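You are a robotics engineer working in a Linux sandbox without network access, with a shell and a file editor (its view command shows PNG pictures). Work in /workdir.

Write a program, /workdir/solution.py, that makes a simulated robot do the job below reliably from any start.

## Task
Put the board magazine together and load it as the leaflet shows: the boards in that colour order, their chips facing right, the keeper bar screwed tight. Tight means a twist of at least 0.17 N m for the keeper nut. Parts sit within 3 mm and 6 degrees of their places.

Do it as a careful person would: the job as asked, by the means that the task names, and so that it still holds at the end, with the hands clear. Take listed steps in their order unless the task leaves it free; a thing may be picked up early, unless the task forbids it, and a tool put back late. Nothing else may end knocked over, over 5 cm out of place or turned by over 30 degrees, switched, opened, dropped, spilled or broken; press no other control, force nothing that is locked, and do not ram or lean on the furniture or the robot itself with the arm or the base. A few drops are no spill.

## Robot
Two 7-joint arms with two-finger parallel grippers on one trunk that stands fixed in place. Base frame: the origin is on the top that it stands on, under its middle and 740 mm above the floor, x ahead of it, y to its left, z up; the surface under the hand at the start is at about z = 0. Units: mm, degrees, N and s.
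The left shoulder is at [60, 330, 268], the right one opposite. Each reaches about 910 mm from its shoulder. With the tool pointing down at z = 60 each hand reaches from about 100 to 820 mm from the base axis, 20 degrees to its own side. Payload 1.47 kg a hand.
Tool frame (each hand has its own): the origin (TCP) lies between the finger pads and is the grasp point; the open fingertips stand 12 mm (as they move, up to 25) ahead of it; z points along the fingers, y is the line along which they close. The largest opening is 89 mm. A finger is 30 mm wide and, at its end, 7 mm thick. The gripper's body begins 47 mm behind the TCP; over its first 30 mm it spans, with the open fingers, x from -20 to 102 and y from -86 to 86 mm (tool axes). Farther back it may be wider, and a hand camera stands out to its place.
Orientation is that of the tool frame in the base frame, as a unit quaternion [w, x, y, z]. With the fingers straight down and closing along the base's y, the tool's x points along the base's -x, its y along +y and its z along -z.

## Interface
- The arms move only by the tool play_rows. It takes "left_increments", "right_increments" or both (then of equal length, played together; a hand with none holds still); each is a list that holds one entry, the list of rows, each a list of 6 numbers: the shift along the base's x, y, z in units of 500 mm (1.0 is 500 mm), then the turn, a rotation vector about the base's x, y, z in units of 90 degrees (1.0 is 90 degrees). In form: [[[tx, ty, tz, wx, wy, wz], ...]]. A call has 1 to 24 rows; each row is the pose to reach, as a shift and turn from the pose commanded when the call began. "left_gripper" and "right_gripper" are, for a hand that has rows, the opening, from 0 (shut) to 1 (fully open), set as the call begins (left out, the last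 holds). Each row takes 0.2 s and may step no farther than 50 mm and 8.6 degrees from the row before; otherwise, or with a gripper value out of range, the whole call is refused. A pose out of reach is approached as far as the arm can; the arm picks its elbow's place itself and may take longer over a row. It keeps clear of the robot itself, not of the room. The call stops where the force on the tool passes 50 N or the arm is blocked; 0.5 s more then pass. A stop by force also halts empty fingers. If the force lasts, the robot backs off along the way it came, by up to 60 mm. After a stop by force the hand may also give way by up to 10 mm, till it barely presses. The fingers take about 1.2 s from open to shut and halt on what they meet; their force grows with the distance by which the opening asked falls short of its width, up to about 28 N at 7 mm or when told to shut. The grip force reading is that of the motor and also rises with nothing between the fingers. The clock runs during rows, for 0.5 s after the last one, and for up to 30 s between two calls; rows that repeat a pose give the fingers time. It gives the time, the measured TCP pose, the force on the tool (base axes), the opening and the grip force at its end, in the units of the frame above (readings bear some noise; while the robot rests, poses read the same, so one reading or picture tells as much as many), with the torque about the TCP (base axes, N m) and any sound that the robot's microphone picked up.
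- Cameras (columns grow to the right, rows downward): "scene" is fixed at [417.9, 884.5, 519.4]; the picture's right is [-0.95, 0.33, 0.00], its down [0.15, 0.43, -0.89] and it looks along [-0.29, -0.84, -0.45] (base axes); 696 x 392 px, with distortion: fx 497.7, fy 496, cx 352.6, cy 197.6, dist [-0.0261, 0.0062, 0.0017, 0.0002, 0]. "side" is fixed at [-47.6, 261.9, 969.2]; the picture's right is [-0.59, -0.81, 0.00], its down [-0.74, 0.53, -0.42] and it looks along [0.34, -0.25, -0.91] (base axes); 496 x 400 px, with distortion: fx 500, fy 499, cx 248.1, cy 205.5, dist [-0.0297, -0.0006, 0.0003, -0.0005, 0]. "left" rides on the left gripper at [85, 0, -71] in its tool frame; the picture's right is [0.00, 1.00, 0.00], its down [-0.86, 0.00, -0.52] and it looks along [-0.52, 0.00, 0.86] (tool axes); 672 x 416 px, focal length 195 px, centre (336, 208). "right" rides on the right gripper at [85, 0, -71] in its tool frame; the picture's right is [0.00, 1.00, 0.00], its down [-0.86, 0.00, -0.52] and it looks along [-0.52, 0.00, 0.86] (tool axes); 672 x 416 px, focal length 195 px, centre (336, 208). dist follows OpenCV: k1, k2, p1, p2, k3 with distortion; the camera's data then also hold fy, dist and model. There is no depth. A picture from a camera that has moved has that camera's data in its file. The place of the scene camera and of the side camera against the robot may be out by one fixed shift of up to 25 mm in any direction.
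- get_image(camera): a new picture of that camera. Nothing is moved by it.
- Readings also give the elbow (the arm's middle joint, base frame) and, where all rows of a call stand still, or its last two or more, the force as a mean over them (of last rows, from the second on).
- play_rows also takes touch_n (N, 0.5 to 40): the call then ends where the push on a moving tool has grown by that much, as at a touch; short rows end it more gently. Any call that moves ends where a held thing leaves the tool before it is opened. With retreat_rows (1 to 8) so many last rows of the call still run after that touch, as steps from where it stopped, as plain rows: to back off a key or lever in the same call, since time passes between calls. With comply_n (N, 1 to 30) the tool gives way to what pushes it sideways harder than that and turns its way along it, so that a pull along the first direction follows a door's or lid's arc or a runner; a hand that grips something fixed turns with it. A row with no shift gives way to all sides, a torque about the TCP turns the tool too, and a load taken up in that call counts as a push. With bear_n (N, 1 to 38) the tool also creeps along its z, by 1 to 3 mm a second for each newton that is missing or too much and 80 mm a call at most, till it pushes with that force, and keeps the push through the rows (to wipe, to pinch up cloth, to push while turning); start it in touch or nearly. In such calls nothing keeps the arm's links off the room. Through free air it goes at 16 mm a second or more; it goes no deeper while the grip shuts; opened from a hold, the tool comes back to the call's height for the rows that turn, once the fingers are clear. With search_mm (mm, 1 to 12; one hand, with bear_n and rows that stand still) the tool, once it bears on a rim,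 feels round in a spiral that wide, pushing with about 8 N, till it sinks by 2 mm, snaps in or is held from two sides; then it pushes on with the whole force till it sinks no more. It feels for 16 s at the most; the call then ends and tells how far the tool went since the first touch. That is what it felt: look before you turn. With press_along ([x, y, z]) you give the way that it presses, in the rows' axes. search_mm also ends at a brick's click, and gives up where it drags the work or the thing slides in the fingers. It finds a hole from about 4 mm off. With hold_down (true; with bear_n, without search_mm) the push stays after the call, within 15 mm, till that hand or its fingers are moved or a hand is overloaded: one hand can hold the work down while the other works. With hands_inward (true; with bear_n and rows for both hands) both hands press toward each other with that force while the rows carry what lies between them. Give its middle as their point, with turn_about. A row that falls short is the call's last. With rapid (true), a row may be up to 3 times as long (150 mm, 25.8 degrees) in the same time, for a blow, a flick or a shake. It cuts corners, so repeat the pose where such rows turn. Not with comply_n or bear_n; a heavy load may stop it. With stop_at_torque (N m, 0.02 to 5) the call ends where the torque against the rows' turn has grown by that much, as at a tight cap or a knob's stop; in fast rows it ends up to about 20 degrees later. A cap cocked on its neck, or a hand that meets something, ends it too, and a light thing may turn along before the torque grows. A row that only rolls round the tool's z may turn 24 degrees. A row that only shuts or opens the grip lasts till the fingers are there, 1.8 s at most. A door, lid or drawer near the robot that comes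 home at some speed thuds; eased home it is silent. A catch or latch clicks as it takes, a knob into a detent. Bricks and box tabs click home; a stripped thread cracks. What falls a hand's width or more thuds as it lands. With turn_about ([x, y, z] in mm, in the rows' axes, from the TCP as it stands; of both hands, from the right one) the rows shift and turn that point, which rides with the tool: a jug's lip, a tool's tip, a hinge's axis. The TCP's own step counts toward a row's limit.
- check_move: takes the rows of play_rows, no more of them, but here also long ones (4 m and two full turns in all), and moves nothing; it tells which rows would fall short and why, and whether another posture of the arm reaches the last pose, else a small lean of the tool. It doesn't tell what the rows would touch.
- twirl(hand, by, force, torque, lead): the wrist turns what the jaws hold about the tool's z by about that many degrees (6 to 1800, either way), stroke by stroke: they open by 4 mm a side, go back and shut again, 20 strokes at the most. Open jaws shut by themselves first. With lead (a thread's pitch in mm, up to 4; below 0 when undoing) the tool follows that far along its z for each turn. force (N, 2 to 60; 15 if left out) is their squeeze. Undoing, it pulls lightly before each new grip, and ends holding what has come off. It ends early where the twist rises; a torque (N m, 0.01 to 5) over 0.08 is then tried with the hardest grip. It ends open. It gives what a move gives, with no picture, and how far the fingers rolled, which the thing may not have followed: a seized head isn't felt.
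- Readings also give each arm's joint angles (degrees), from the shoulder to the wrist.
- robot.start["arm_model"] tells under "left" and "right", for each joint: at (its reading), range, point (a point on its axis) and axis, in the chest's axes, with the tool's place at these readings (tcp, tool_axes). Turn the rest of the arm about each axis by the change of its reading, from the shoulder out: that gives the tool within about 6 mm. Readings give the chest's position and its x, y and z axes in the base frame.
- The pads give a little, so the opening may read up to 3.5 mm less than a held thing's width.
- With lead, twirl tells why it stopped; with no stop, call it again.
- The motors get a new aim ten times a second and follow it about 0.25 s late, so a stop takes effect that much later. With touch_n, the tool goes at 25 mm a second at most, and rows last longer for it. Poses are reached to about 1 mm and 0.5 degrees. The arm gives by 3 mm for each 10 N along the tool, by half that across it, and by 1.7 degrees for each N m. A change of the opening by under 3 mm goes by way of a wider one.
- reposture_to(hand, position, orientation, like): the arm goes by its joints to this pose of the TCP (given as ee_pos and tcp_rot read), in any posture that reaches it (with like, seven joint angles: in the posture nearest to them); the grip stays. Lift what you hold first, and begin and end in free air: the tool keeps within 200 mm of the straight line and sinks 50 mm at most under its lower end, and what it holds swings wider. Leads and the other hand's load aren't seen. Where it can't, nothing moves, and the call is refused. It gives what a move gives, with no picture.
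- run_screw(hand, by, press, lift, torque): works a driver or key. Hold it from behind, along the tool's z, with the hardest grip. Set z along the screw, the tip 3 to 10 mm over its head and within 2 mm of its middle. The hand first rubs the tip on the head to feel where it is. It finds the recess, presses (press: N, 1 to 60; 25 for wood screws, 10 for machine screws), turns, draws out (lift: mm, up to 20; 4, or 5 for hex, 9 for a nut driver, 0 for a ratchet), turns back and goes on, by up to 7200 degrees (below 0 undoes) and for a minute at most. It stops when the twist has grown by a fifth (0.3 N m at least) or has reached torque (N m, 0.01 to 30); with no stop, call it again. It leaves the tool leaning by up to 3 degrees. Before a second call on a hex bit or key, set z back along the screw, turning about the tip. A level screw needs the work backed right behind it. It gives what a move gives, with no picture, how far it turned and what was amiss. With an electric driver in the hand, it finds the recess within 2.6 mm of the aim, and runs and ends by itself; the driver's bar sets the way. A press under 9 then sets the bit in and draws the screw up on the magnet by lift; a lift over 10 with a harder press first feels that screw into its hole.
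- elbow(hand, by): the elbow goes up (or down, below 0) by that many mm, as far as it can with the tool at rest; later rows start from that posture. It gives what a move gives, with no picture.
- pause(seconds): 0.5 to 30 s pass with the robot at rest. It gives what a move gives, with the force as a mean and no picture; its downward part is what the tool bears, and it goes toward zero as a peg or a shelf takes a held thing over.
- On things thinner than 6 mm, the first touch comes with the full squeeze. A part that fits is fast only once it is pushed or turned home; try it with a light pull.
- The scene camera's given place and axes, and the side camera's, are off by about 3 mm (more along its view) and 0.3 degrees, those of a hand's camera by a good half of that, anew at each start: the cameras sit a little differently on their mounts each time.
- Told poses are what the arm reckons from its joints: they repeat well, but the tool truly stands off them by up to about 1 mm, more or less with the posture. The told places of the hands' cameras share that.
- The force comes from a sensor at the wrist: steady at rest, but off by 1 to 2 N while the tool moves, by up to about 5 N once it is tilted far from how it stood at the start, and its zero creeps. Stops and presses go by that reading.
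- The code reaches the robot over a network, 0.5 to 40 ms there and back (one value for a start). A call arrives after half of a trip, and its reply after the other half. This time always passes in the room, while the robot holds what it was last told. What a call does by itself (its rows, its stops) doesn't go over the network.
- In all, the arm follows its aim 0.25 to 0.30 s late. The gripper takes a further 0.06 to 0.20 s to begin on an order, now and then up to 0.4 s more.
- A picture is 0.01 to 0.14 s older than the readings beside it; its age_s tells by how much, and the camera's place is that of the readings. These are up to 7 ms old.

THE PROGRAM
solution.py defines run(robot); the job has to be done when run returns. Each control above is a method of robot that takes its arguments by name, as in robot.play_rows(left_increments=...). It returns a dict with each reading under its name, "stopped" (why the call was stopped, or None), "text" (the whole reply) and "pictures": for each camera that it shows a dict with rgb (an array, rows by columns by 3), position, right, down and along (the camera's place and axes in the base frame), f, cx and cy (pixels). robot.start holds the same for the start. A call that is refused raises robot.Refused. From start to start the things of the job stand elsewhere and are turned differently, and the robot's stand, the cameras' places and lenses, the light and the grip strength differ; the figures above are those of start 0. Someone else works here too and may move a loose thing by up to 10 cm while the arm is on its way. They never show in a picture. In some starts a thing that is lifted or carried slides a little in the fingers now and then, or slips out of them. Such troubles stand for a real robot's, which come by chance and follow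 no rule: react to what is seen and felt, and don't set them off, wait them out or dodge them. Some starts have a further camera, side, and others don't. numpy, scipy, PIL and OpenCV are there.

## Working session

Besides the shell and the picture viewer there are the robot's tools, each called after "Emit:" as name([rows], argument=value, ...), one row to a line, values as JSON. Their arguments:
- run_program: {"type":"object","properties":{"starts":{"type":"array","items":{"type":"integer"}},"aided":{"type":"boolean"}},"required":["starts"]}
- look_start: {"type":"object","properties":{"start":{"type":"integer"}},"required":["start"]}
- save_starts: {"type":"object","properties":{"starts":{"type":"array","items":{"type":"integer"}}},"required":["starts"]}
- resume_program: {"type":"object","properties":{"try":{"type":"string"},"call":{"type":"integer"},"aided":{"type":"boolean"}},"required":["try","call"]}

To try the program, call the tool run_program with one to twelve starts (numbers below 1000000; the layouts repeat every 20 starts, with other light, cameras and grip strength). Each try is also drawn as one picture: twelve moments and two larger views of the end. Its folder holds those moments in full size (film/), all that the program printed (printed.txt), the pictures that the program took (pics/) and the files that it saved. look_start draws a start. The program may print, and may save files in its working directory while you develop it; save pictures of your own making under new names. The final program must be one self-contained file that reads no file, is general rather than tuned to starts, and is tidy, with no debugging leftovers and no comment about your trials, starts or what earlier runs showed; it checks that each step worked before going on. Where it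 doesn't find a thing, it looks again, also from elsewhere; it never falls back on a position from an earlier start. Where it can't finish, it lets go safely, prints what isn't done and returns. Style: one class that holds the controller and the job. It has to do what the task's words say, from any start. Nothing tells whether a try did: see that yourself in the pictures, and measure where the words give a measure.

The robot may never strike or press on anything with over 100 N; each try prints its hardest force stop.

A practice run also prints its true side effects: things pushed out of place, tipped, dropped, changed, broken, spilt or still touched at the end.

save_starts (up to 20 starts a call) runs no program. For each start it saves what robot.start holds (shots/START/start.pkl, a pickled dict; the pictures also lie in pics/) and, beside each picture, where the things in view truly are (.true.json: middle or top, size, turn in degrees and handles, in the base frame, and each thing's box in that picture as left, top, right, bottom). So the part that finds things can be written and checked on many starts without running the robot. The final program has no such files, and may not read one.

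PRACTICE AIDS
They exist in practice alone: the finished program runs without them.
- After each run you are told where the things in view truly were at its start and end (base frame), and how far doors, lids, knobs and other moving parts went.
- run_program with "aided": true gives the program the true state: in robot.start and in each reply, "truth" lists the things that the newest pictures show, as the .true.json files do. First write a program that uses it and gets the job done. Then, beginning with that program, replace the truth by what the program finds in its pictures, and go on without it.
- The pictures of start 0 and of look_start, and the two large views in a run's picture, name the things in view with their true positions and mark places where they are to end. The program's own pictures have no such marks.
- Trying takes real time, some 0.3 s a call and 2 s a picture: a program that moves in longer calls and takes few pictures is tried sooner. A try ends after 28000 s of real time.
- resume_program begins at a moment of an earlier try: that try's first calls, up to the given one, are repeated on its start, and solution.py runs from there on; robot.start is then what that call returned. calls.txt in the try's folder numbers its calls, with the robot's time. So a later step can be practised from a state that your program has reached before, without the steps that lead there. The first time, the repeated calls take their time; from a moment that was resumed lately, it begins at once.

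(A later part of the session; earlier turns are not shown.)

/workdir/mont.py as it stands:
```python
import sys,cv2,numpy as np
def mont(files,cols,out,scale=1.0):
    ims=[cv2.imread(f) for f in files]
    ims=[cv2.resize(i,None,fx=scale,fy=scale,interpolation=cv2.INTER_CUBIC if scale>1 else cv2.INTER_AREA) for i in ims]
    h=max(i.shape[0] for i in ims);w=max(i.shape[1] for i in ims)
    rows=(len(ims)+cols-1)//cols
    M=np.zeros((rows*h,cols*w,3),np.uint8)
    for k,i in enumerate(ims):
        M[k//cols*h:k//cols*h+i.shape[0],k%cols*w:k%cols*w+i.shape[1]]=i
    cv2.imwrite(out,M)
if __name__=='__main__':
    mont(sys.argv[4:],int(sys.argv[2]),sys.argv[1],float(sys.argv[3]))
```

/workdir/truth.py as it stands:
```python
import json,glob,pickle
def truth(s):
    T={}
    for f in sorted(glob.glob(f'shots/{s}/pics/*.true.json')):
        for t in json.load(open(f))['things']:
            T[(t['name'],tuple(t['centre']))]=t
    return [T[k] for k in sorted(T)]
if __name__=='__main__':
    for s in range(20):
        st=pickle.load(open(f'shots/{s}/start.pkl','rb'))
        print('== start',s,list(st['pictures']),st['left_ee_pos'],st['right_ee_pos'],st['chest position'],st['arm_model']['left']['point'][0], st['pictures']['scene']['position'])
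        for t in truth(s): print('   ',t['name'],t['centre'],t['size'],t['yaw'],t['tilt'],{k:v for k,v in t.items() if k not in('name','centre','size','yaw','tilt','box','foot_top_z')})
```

View /workdir/v/a.png

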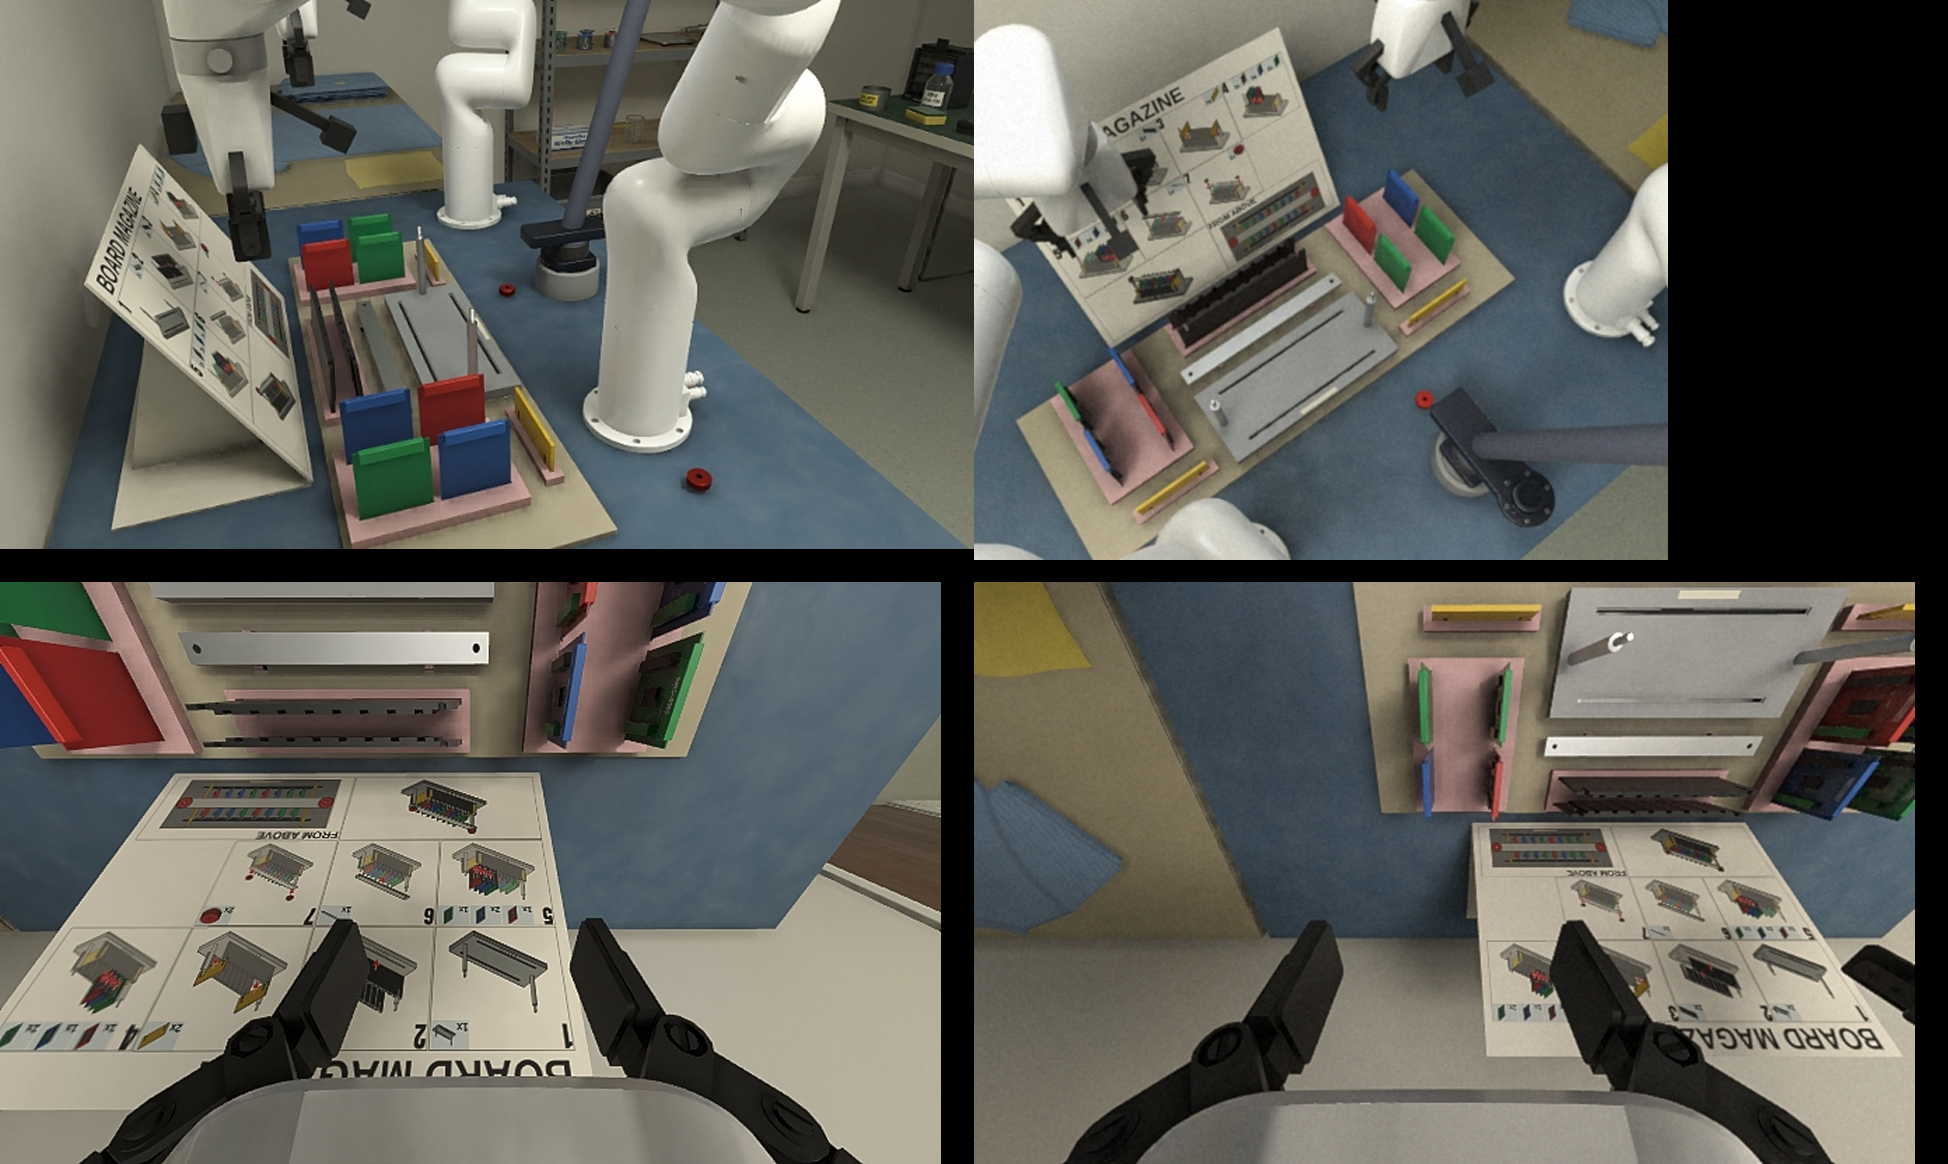

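View /workdir/v/b.png

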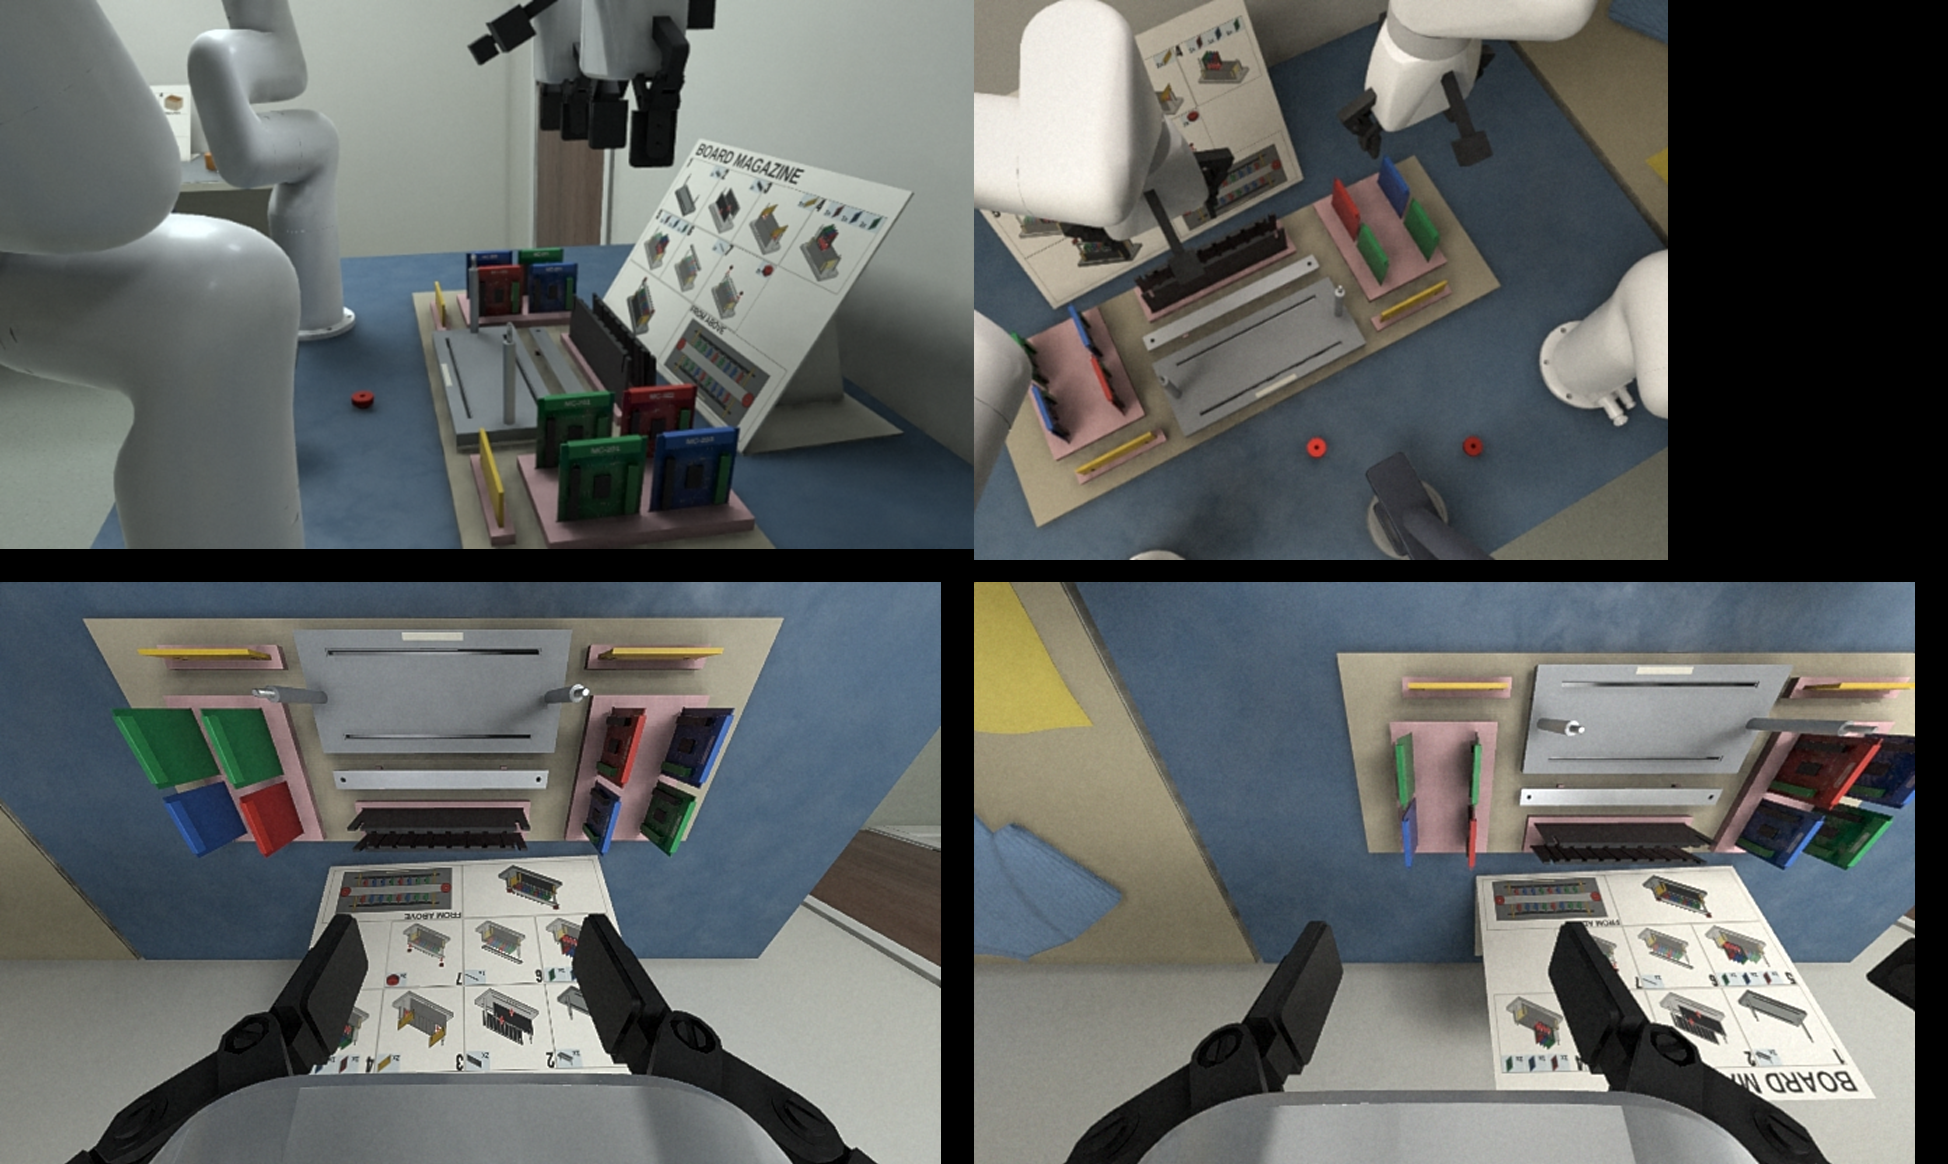

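```bash
cd /workdir; cat > base.py <<'E'
import numpy as np, cv2, pickle, time
from scipy.spatial.transform import Rotation as Rot

def quat2R(q):
    return Rot.from_quat([q[1],q[2],q[3],q[0]]).as_matrix()
DOWN=np.diag([-1.0,1.0,-1.0])
def Rz(d): return Rot.from_euler('z',d,degrees=True).as_matrix()
def Ry(d): return Rot.from_euler('y',d,degrees=True).as_matrix()
def Rx(d): return Rot.from_euler('x',d,degrees=True).as_matrix()

class Ctl:
    def __init__(s,robot):
        s.r=robot; s.last=robot.start; s.n=0; s.shots={}
        s.cmd={h:(np.array(s.last[h+'_ee_pos'],float),quat2R(s.last[h+'_tcp_rot'])) for h in('left','right')}
    def pose(s,h): return np.array(s.last[h+'_ee_pos'],float),quat2R(s.last[h+'_tcp_rot'])
    def move(s,h,p,R=None,grip=None,step=45,hold=0,**kw):
        p0,R0=s.cmd[h]; p=np.array(p,float); R=R0 if R is None else R
        rv=Rot.from_matrix(R@R0.T).as_rotvec(degrees=True)
        n=max(1,int(np.ceil(max(np.linalg.norm(p-p0)/step,np.linalg.norm(rv)/8))))
        k=0
        while k<n:
            m=min(24-hold,n-k)
            rows=[list((p-p0)*j/n/500)+list(rv*j/n/90) for j in range(1,m+1)]
            if k+m==n: rows+= [rows[-1]]*hold
            a={h+'_increments':[[[float(x) for x in r] for r in rows]]}
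            if grip is not None: a[h+'_gripper']=grip
            t=time.time()
            s.last=s.r.play_rows(**a,**kw); k+=m
            if s.last['stopped']: break
        s.cmd[h]=(p,R)
        if s.last['stopped']:
            print('STOPPED',s.last['stopped']); s.cmd[h]=s.pose(h)
        L=s.last
        print(h,'to',np.round(p,1),'at',L[h+'_ee_pos'],L[h+'_tcp_rot'],'F',L[h+'_contact_force'],'T',L[h+'_torque'],'op',L[h+'_opening'],L[h+'_finger_force'],'J',L[h+'_joint angles'],'t',L['t'],list(L.get('pictures',{})))
        return L
    def shot(s,cam,name):
        r=s.r.get_image(camera=cam)
        s.shots[name]=r['pictures'][cam]
        pickle.dump(s.shots,open('shots.pkl','wb'))
        return r['pictures'][cam]
E
cat > job.py <<'E'
def run(robot):
    c=Ctl(robot)
    print([a for a in dir(robot) if not a.startswith('_')])
    L=c.move('right',[330,-250,330],DOWN)
    print(L['text']); print({k:type(v) for k,v in L.items()})
    c.move('left',[330,200,330],DOWN)
    R=Ry(-25)@DOWN
    for i,(y) in enumerate([230,110,0]):
        c.move('left',[440,y,255],R); c.shot('left',f'leafhi{i}')
    for i,(y) in enumerate([0,110,230]):
        c.move('left',[420,y,185],R); c.shot('left',f'leaflo{i}')
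    c.move('left',[380,120,220],DOWN); c.shot('left','a')
    c.move('left',[380,120,130],DOWN); c.shot('left','b')
    c.move('left',[300,120,180],DOWN); c.shot('left','c')
    c.move('left',[240,120,180],DOWN); c.shot('left','d')
    r=robot.get_image(camera='scene'); print(r['text'], list(r))
E
cat base.py job.py > solution.py
```

```text
(no output)
```

Emit:
run_program(starts=[0])

```text
start 0: the program ran to its end; ended at 17 s after 23 calls; force stops 0; side effects: none; picture: runs/002_start0/film.png
truly, at the start (base frame, mm): grooved wall middle [394.0, 120.0, 44.0], turned -90.0 degrees; grooved wall middle [366.0, 120.0, 44.0], turned 90.0 degrees; green finished board middle [360.0, 396.0, 52.0], turned 0.0 degrees; green finished board middle [280.0, -84.0, 52.0], turned 0.0 degrees; blue finished board middle [360.0, -164.0, 52.0], turned 0.0 degrees; red finished board middle [280.0, 316.0, 52.0], turned 0.0 degrees; green finished board middle [280.0, -164.0, 52.0], turned 0.0 degrees; blue finished board middle [280.0, 396.0, 52.0], turned 0.0 degrees; blue finished board middle [360.0, 316.0, 52.0], turned 0.0 degrees; red finished board middle [360.0, -84.0, 52.0], turned 0.0 degrees; end plate middle [198.0, 345.0, 30.0], turned -90.0 degrees; end plate middle [198.0, -105.0, 30.0], turned -90.0 degrees; keeper bar middle [322.0, 120.0, 20.0], turned -90.0 degrees; keeper nut middle [55.0, 450.0, 7.0], turned 145.0 degrees; keeper nut middle [100.0, -4.0, 7.0], turned 68.0 degrees; board magazine leaflet middle [528.0, 108.0, 133.0], turned -90.0 degrees
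truly, at the end (base frame, mm): grooved wall middle [394.0, 120.0, 44.0], turned -90.0 degrees; grooved wall middle [366.0, 120.0, 44.0], turned 90.0 degrees; green finished board middle [360.0, 396.0, 52.0], turned 0.0 degrees; green finished board middle [280.0, -84.0, 52.0], turned 0.0 degrees; blue finished board middle [360.0, -164.0, 52.0], turned 0.0 degrees; red finished board middle [280.0, 316.0, 52.0], turned 0.0 degrees; green finished board middle [280.0, -164.0, 52.0], turned 0.0 degrees; blue finished board middle [280.0, 396.0, 52.0], turned 0.0 degrees; blue finished board middle [360.0, 316.0, 52.0], turned 0.0 degrees; red finished board middle [360.0, -84.0, 52.0], turned 0.0 degrees; end plate middle [198.0, 345.0, 30.0], turned -90.0 degrees; end plate middle [198.0, -105.0, 30.0], turned -90.0 degrees; keeper bar middle [322.0, 120.0, 20.0], turned -90.0 degrees; keeper nut middle [55.0, 450.0, 7.0], turned 145.0 degrees; keeper nut middle [100.0, -4.0, 7.0], turned 68.0 degrees; magazine base middle [234.0, 120.0, 72.0], turned -90.0 degrees
_contact_force': <class 'list'>, 'right_torque': <class 'list'>, 'right_opening': <class 'float'>, 'right_finger_force': <class 'float'>, 'right_joint angles': <class 'list'>, 'right_elbow': <class 'list'>, "right joints allow a turn about the tool's z of": <class 'list'>, 'chest position': <class 'list'>, 'chest axes': <class 'list'>, 'pictures': <class 'dict'>}
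left to [330. 200. 330.] at [330.2, 199.3, 329.9] [0.002, 0.001, 1.0, 0.002] F [0.0, -0.2, 0.1] T [0.02, 0.0, 0.0] op 88.8 0.0 J [71.1, -42.9, -30.3, 130.5, -20.4, 88.4, -131.5] t 2.6 []
left to [440. 230. 255.] at [439.4, 229.5, 254.8] [0.214, 0.001, 0.977, 0.001] F [0.1, -0.2, 0.1] T [0.02, 0.04, 0.01] op 88.8 0.1 J [64.0, -42.9, -39.7, 147.5, -48.1, 53.6, -127.5] t 3.9 []
left to [440. 110. 255.] at [440.7, 110.6, 254.8] [0.216, 0.0, 0.976, 0.0] F [0.3, -0.2, 0.2] T [0.03, 0.04, 0.01] op 88.8 0.0 J [73.6, -24.8, -34.7, 138.5, -40.4, 48.9, -117.2] t 5.9 []
left to [440.   0. 255.] at [440.2, 0.3, 255.7] [0.216, 0.0, 0.976, 0.002] F [0.1, 0.0, 0.6] T [-0.01, 0.04, 0.0] op 88.8 0.0 J [79.6, -6.8, -31.4, 124.8, -30.2, 47.8, -114.1] t 7.1 []
left to [420.   0. 185.] at [420.8, 0.5, 185.4] [0.216, 0.001, 0.976, 0.001] F [0.3, 0.0, 0.2] T [0.0, 0.04, -0.01] op 88.8 0.0 J [78.1, -3.2, -30.2, 133.2, -34.3, 37.2, -106.9] t 8.1 []
left to [420. 110. 185.] at [420.7, 108.8, 185.7] [0.217, 0.001, 0.976, 0.0] F [0.8, -0.4, 0.1] T [0.03, 0.09, 0.01] op 88.8 0.1 J [73.5, -20.9, -36.9, 147.1, -47.0, 38.1, -108.8] t 10.1 []
left to [420. 230. 185.] at [419.8, 229.5, 185.0] [0.217, 0.001, 0.976, -0.001] F [0.4, 0.0, 0.1] T [0.01, 0.05, 0.0] op 88.8 0.0 J [60.4, -39.9, -43.1, 157.5, -56.3, 41.7, -121.1] t 11.2 []
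left to [380. 120. 220.] at [380.5, 119.7, 219.5] [0.001, -0.002, 1.0, -0.002] F [0.0, -0.1, -0.1] T [0.02, -0.01, 0.0] op 88.8 0.0 J [85.0, -24.2, -46.9, 134.3, -19.4, 63.9, -130.3] t 13.4 []
left to [380. 120. 130.] at [380.0, 119.5, 130.3] [0.001, -0.002, 1.0, -0.002] F [0.0, -0.2, 0.0] T [0.03, 0.0, 0.0] op 88.8 0.0 J [87.6, -13.8, -54.1, 143.0, -15.4, 46.1, -134.7] t 15.2 []
left to [300. 120. 180.] at [300.0, 119.9, 179.8] [0.004, -0.002, 1.0, -0.002] F [-0.2, 0.1, -0.2] T [0.0, -0.02, -0.01] op 88.8 0.0 J [81.8, -34.1, -38.0, 149.9, -23.7, 60.0, -118.7] t 16.4 []
left to [240. 120. 180.] at [240.3, 120.0, 180.3] [0.004, -0.003, 1.0, -0.002] F [0.1, -0.2, -0.1] T [0.03, 0.01, 0.0] op 88.8 0.1 J [80.9, -42.4, -29.4, 156.8, -22.0, 63.2, -111.2] t 17.4 []
taken ['stopped', 'text', 'taken', 'pictures']
```

```bash
cd /workdir; ls runs/002_start0 runs/002_start0/*/; head -30 runs/002_start0/printed.txt | cut -c1-1200; cat runs/002_start0/calls.txt | cut -c1-200; python3 - <<'E'
import pickle,cv2,numpy as np
S=pickle.load(open('runs/002_start0/shots.pkl','rb'))
ims=[cv2.rotate(S[k]['rgb'][:,:,::-1],cv2.ROTATE_180) for k in ['leafhi0','leafhi2','leaflo2','leaflo0']]
M=np.vstack([np.hstack(ims[:2]),np.hstack(ims[2:])])
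cv2.imwrite('v/a.png',cv2.resize(M,None,fx=1.45,fy=1.45,interpolation=cv2.INTER_CUBIC))
E
```

```text
runs/002_start0:
calls.txt
film
film.png
pics
printed.txt
shots.pkl
solution.py

runs/002_start0/film/:
00_0s.png
01_0s.png
02_6s.png
03_6s.png
04_11s.png
05_11s.png
06_16s.png
07_16s.png
08_17s.png
09_17s.png
10_17s.png
11_17s.png

runs/002_start0/pics/:
000_left.json
000_left.png
000_right.json
000_right.png
000_scene.json
000_scene.png
000_side.json
000_side.png
004_left.json
004_left.png
007_left.json
007_left.png
009_left.json
009_left.png
011_left.json
011_left.png
013_left.json
013_left.png
016_left.json
016_left.png
018_left.json
018_left.png
020_left.json
020_left.png
023_left.json
023_left.png
025_left.json
025_left.png
026_scene.json
026_scene.png
['Refused', 'start']
right to [ 330. -250.  330.] at [329.8, -250.5, 329.2] [0.001, -0.001, 1.0, 0.002] F [0.0, -0.5, 0.0] T [0.07, 0.0, -0.01] op 88.8 0.0 J [53.1, -44.3, -24.2, 133.3, -16.5, 88.2, -144.3] t 1.2 []
t: 1.2
left_ee_pos: [452.0, 238.2, 262.9]
left_tcp_rot: [-0.001, 0.001, 1.0, 0.002]
left_contact_force: [0.1, 0.0, 0.0]
left_torque: [-0.01, 0.01, 0.0]
left_opening: 88.8
left_finger_force: 0.0
left_joint angles: [78.1, -27.0, -55.4, 124.6, -23.2, 73.1, -147.0]
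left_elbow: [79.9, 443.2, 542.9]
right_ee_pos: [329.8, -250.5, 329.2]
right_tcp_rot: [0.001, -0.001, 1.0, 0.002]
right_contact_force: [0.0, -0.5, 0.0]
right_torque: [0.07, 0.0, -0.01]
right_opening: 88.8
right_finger_force: 0.0
right_joint angles: [53.1, -44.3, -24.2, 133.3, -16.5, 88.2, -144.3]
right_elbow: [-25.0, -479.0, 510.9]
right joints allow a turn about the tool's z of: [360.0, -100.0]
chest position: [-0.0, 0.2, 268.1]
chest axes: [[1.0, 0.0, 0.0], [0.0, 1.0, 0.0], [0.0, 0.0, 1.0]]
{'stopped': <class 'NoneType'>, 'text': <class 'str'>, 't': <class 'float'>, 'left_ee_pos': <class 'list'>, 'left_tcp_rot': <class 'list'>, 'left_contact_force': <class 'list'>, 'left_torque': <class 'list'>, 'left_opening': <class 'float'>, 'left_finger_force': <class 'float'>, 'left_joint angles': <class 'list'>, 'left_elbow': <class 'list'>, 'right_ee_pos': <class 'list'>, 'right_tcp_rot': <class 'list'>, 'right_contact_force': <class 'list'>, 'right_torque': <class 'list'>, 'right_opening': <class 'float'>, 'right_finger_force': <class 'float'>, 'right_joint angles': <class 'list'>, 'right_elbow': <class 'list'>, "right joints allow a turn about the tool's z of": <class 'list'>, 'chest position': <class 'list'>, 'chest axes': <class 'list'>, 'pictures': <class 'dict'>}
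left to [330. 200. 330.] at [330.2, 199.3, 329.9] [0.002, 0.001, 1.0, 0.002] F [0.0, -0.2, 0.1] T [0.02, 0.0, 0.0] op 88.8 0.0 J [71.1, -42.9, -30.3, 130.5, -20.4, 88.4, -131.5] t 2.6 []
left to [440. 230. 255.] at [439.4, 229.5, 254.8] [0.214, 0.001, 0.977, 0.001] F [0.1, -0.2, 0.1] T [0.02, 0.04, 0.01] op 88.8 0.1 J [64.0, -42.9, -39.7, 147.5, -48.1, 53.6, -127.5] t 3.9 []
left to [440. 110. 255.] at [440.7, 110.6, 254.8] [0.216, 0.0, 0.976, 0.0] F [0.3, -0.2, 0.2] T [0.03, 0.04, 0.01] op 88.8 0.0 J [73.6, -24.8, -34.7, 138.5, -40.4, 48.9, -117.2] t 5.9 []
left to [440.   0. 255.] at [440.2, 0.3, 255.7] [0.216, 0.0, 0.976, 0.002] F [0.1, 0.0, 0.6] T [-0.01, 0.04, 0.0] op 88.8 0.0 J [79.6, -6.8, -31.4, 124.8, -30.2, 47.8, -114.1] t 7.1 []
left to [420.   0. 185.] at [420.8, 0.5, 185.4] [0.216, 0.001, 0.976, 0.001] F [0.3, 0.0, 0.2] T [0.0, 0.04, -0.01] op 88.8 0.0 J [78.1, -3.2, -30.2, 133.2, -34.3, 37.2, -106.9] t 8.1 []
left to [420. 110. 185.] at [420.7, 108.8, 185.7] [0.217, 0.001, 0.976, 0.0] F [0.8, -0.4, 0.1] T [0.03, 0.09, 0.01] op 88.8 0.1 J [73.5, -20.9, -36.9, 147.1, -47.0, 38.1, -108.8] t 10.1 []
left to [420. 230. 185.] at [419.8, 229.5, 185.0] [0.217, 0.001, 0.976, -0.001] F [0.4, 0.0, 0.1] T [0.01, 0.05, 0.0] op 88.8 0.0 J [60.4, -39.9, -43.1, 157.5, -56.3, 41.7, -121.1] t 11.2 []
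1 1.2 s play_rows
2 2.6 s play_rows
3 3.9 s play_rows
4 3.9 s get_image
5 5.9 s play_rows
6 5.9 s get_image
7 7.1 s play_rows
8 7.1 s get_image
9 8.1 s play_rows
10 8.1 s get_image
11 10.1 s play_rows
12 10.1 s get_image
13 11.2 s play_rows
14 11.3 s get_image
15 13.4 s play_rows
16 13.4 s get_image
17 15.2 s play_rows
18 15.2 s get_image
19 16.4 s play_rows
20 16.4 s get_image
21 17.4 s play_rows
22 17.4 s get_image
23 17.4 s get_image
```

View /workdir/v/a.png

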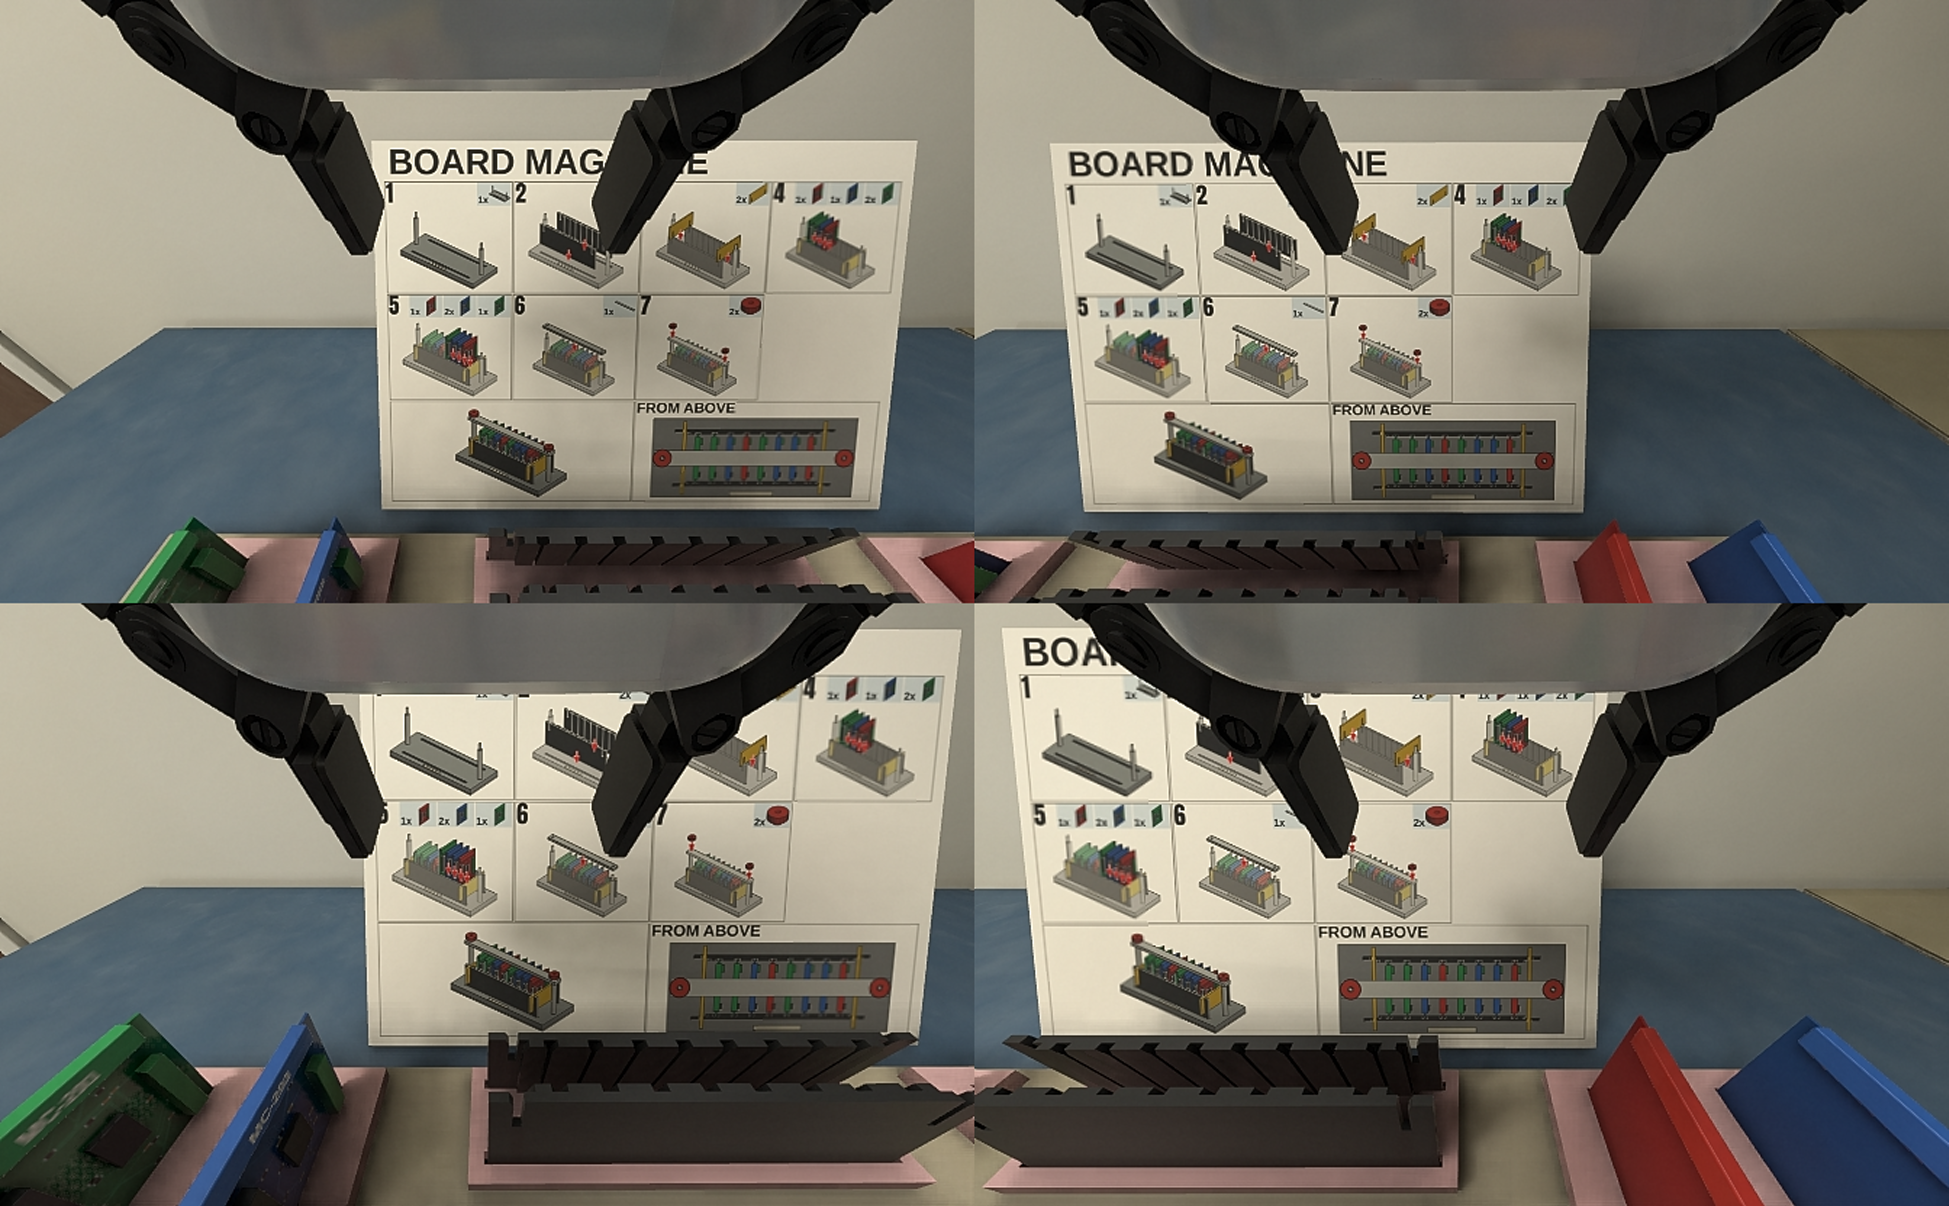

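```bash
cd /workdir; python3 - <<'E'
import pickle,cv2,numpy as np
S=pickle.load(open('runs/002_start0/shots.pkl','rb'))
ims=[cv2.rotate(S[k]['rgb'][:270,:,::-1],cv2.ROTATE_180) for k in ['b','c','d']]
M=np.vstack(ims)
cv2.imwrite('v/a.png',cv2.resize(M,None,fx=2,fy=2,interpolation=cv2.INTER_CUBIC))
E
```

```text
(no output)
```

View /workdir/v/a.png

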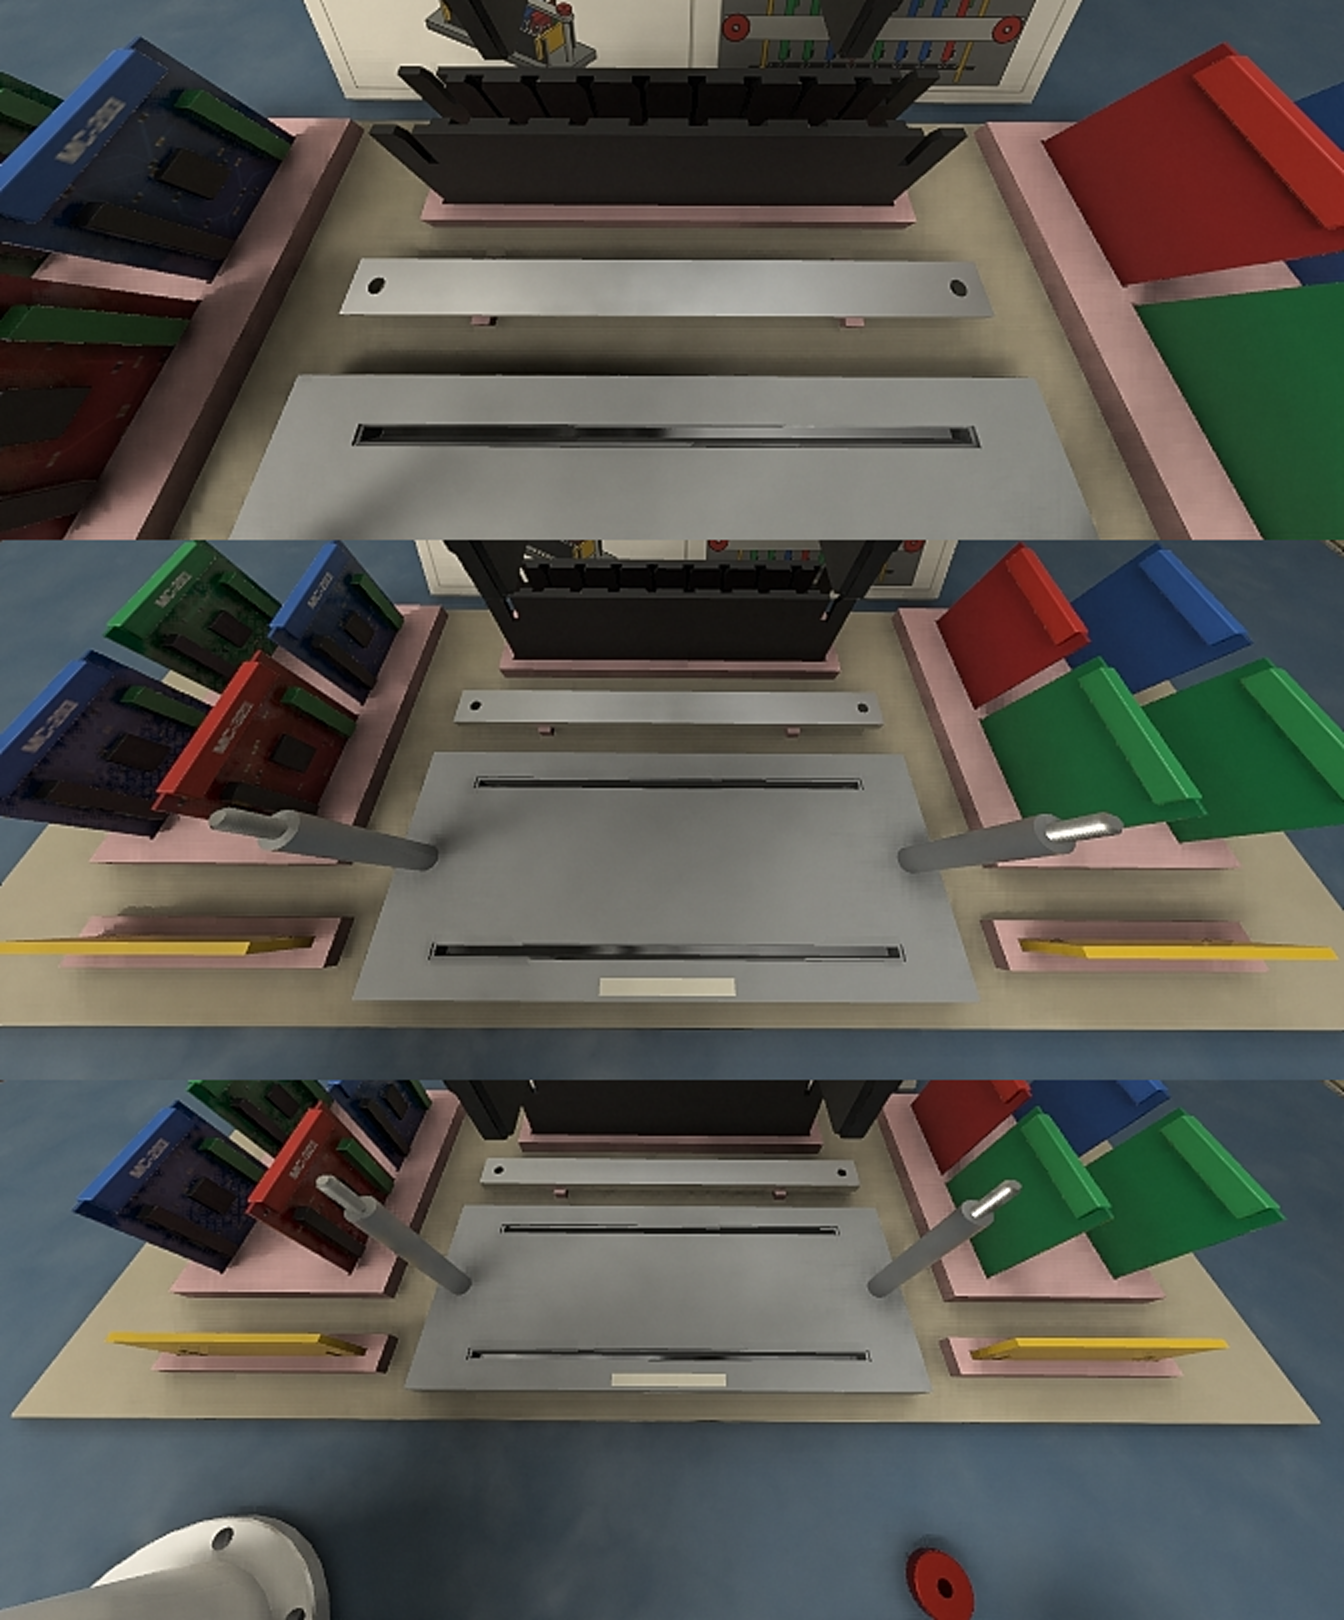

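```bash
cd /workdir; python3 mont.py v/a.png 5 0.8 $(for s in $(seq 0 19); do echo shots/$s/pics/000_side.png; done)
```

```text
(no output)
```

View /workdir/v/a.png

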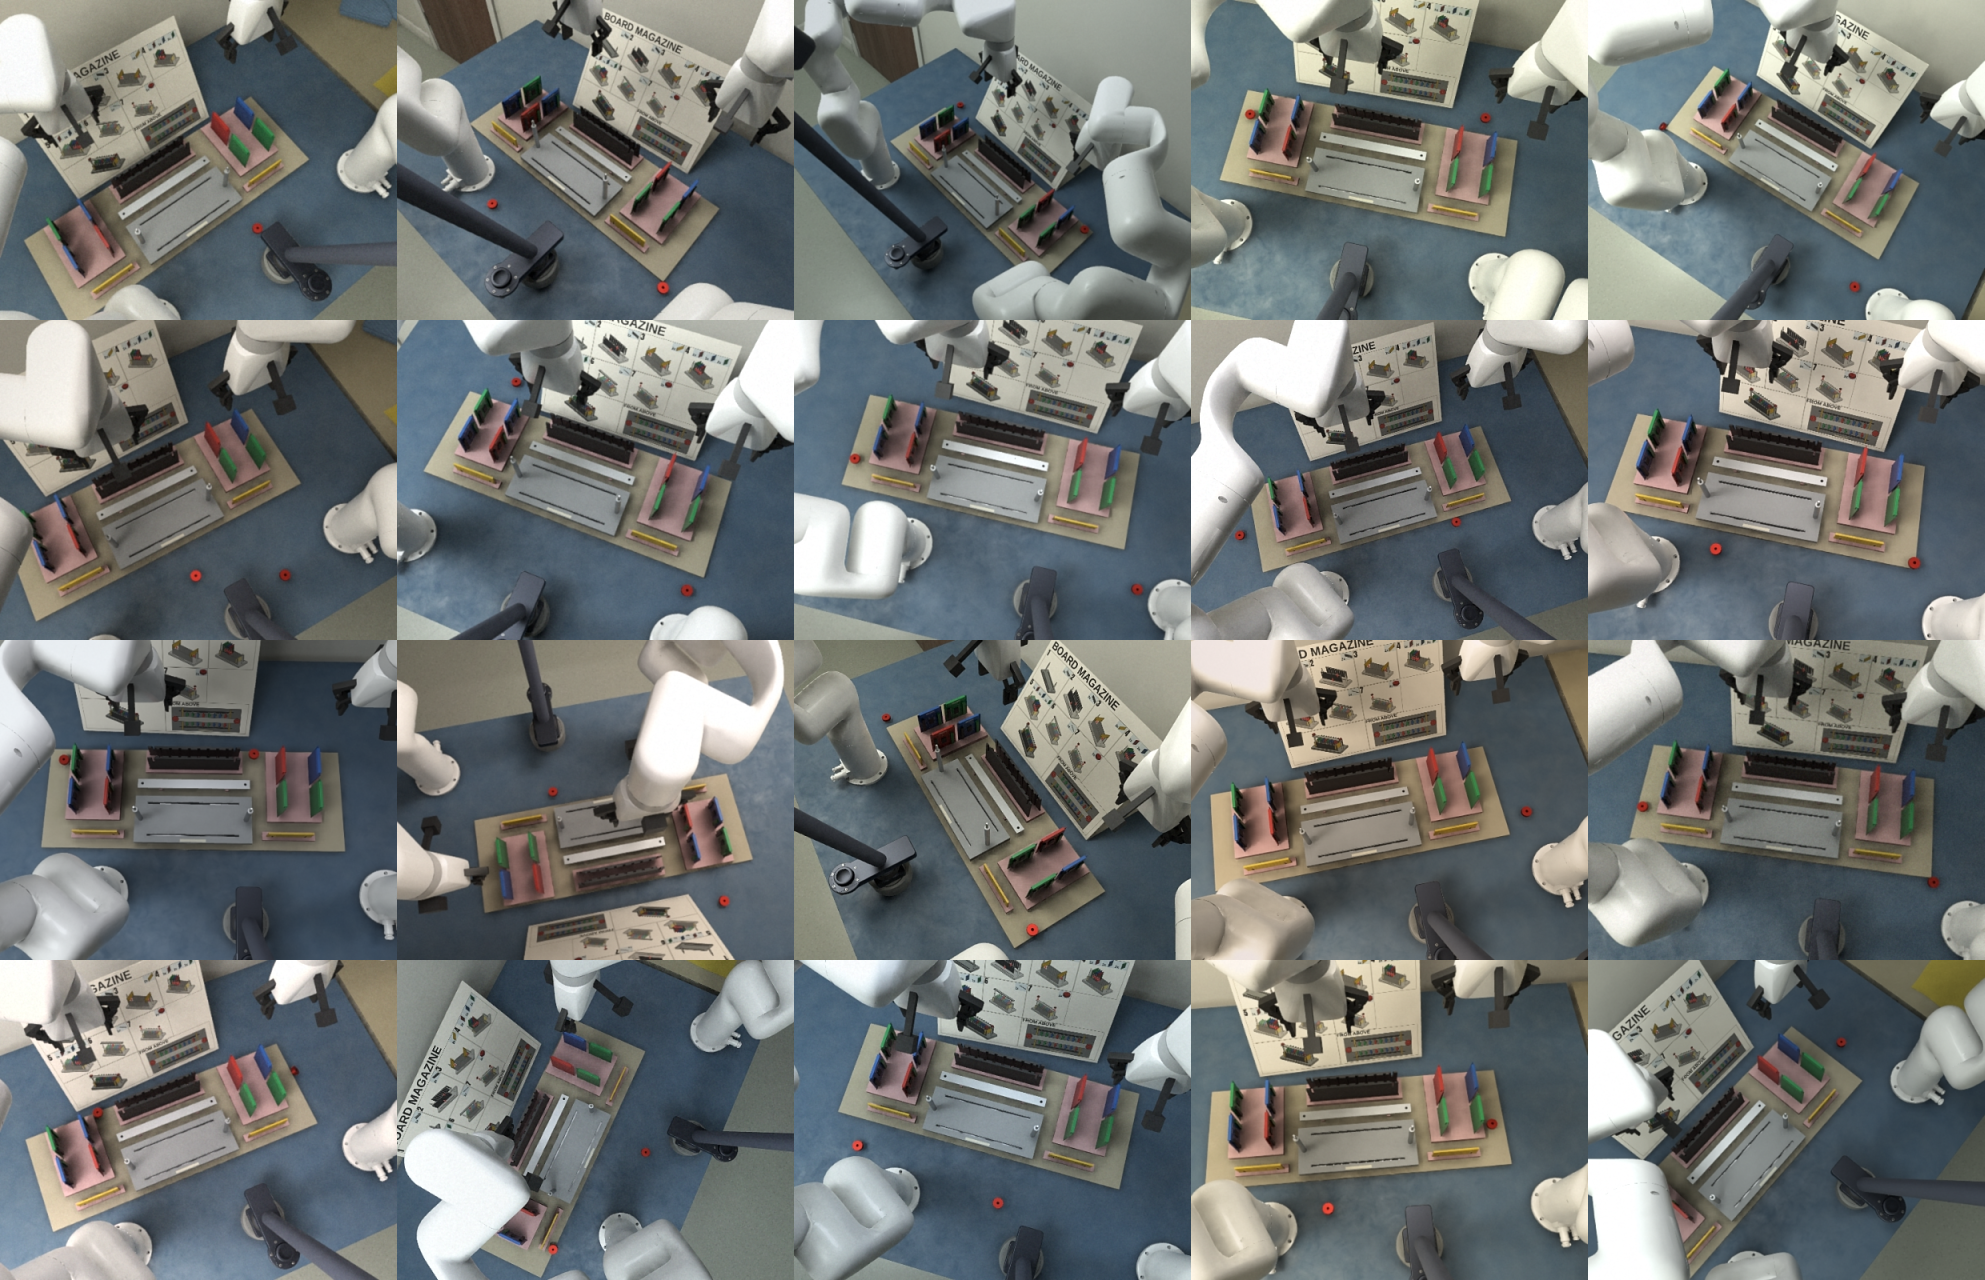

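```bash
cd /workdir; cat > cam.py <<'E'
import numpy as np, cv2
def project(c,P):
    P=np.asarray(P,float)-np.asarray(c['position'])
    z=P@np.asarray(c['along']); x=P@np.asarray(c['right'])/z; y=P@np.asarray(c['down'])/z
    if 'dist' in c:
        k1,k2,p1,p2,k3=c['dist']; r=x*x+y*y; k=1+k1*r+k2*r*r+k3*r**3
        x,y=x*k+2*p1*x*y+p2*(r+2*x*x), y*k+p1*(r+2*y*y)+2*p2*x*y
    return np.stack([c['cx']+c['f']*x,c['cy']+c.get('fy',c['f'])*y],-1)
def rectify(c,o,u,v,nu,nv,off=0.0):
    U,V=np.meshgrid(np.arange(nu),np.arange(nv))
    P=np.asarray(o)+U[...,None]*np.asarray(u)+V[...,None]*np.asarray(v)
    q=(project(c,P)+off).astype(np.float32)
    return cv2.remap(c['rgb'],q[...,0],q[...,1],cv2.INTER_CUBIC)
E
python3 - <<'E'
import pickle,cv2,numpy as np
from cam import *
from truth import truth
out=[]
for s in range(20):
    st=pickle.load(open(f'shots/{s}/start.pkl','rb'))
    T=truth(s); bar=[t for t in T if t['name']=='keeper bar'][0]['centre']
    lf=[t for t in T if 'leaflet' in t['name']]
    c=lf[0]['centre'] if lf else [bar[0]+225,bar[1],133]
    o=np.array([c[0]-96,c[1]+30,0.])
    up=np.array([0.5,0,0.866])
    im=rectify(st['pictures']['right'],o+up*130,[0,-0.75,0],-up*0.75,390,190)
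    cv2.putText(im,str(s),(2,20),0,0.7,(255,0,0),2)
    out.append(im)
M=np.vstack([np.hstack(out[i*5:i*5+5]) for i in range(4)])
cv2.imwrite('v/a.png',M[:,:,::-1])
E
```

```text
(no output)
```

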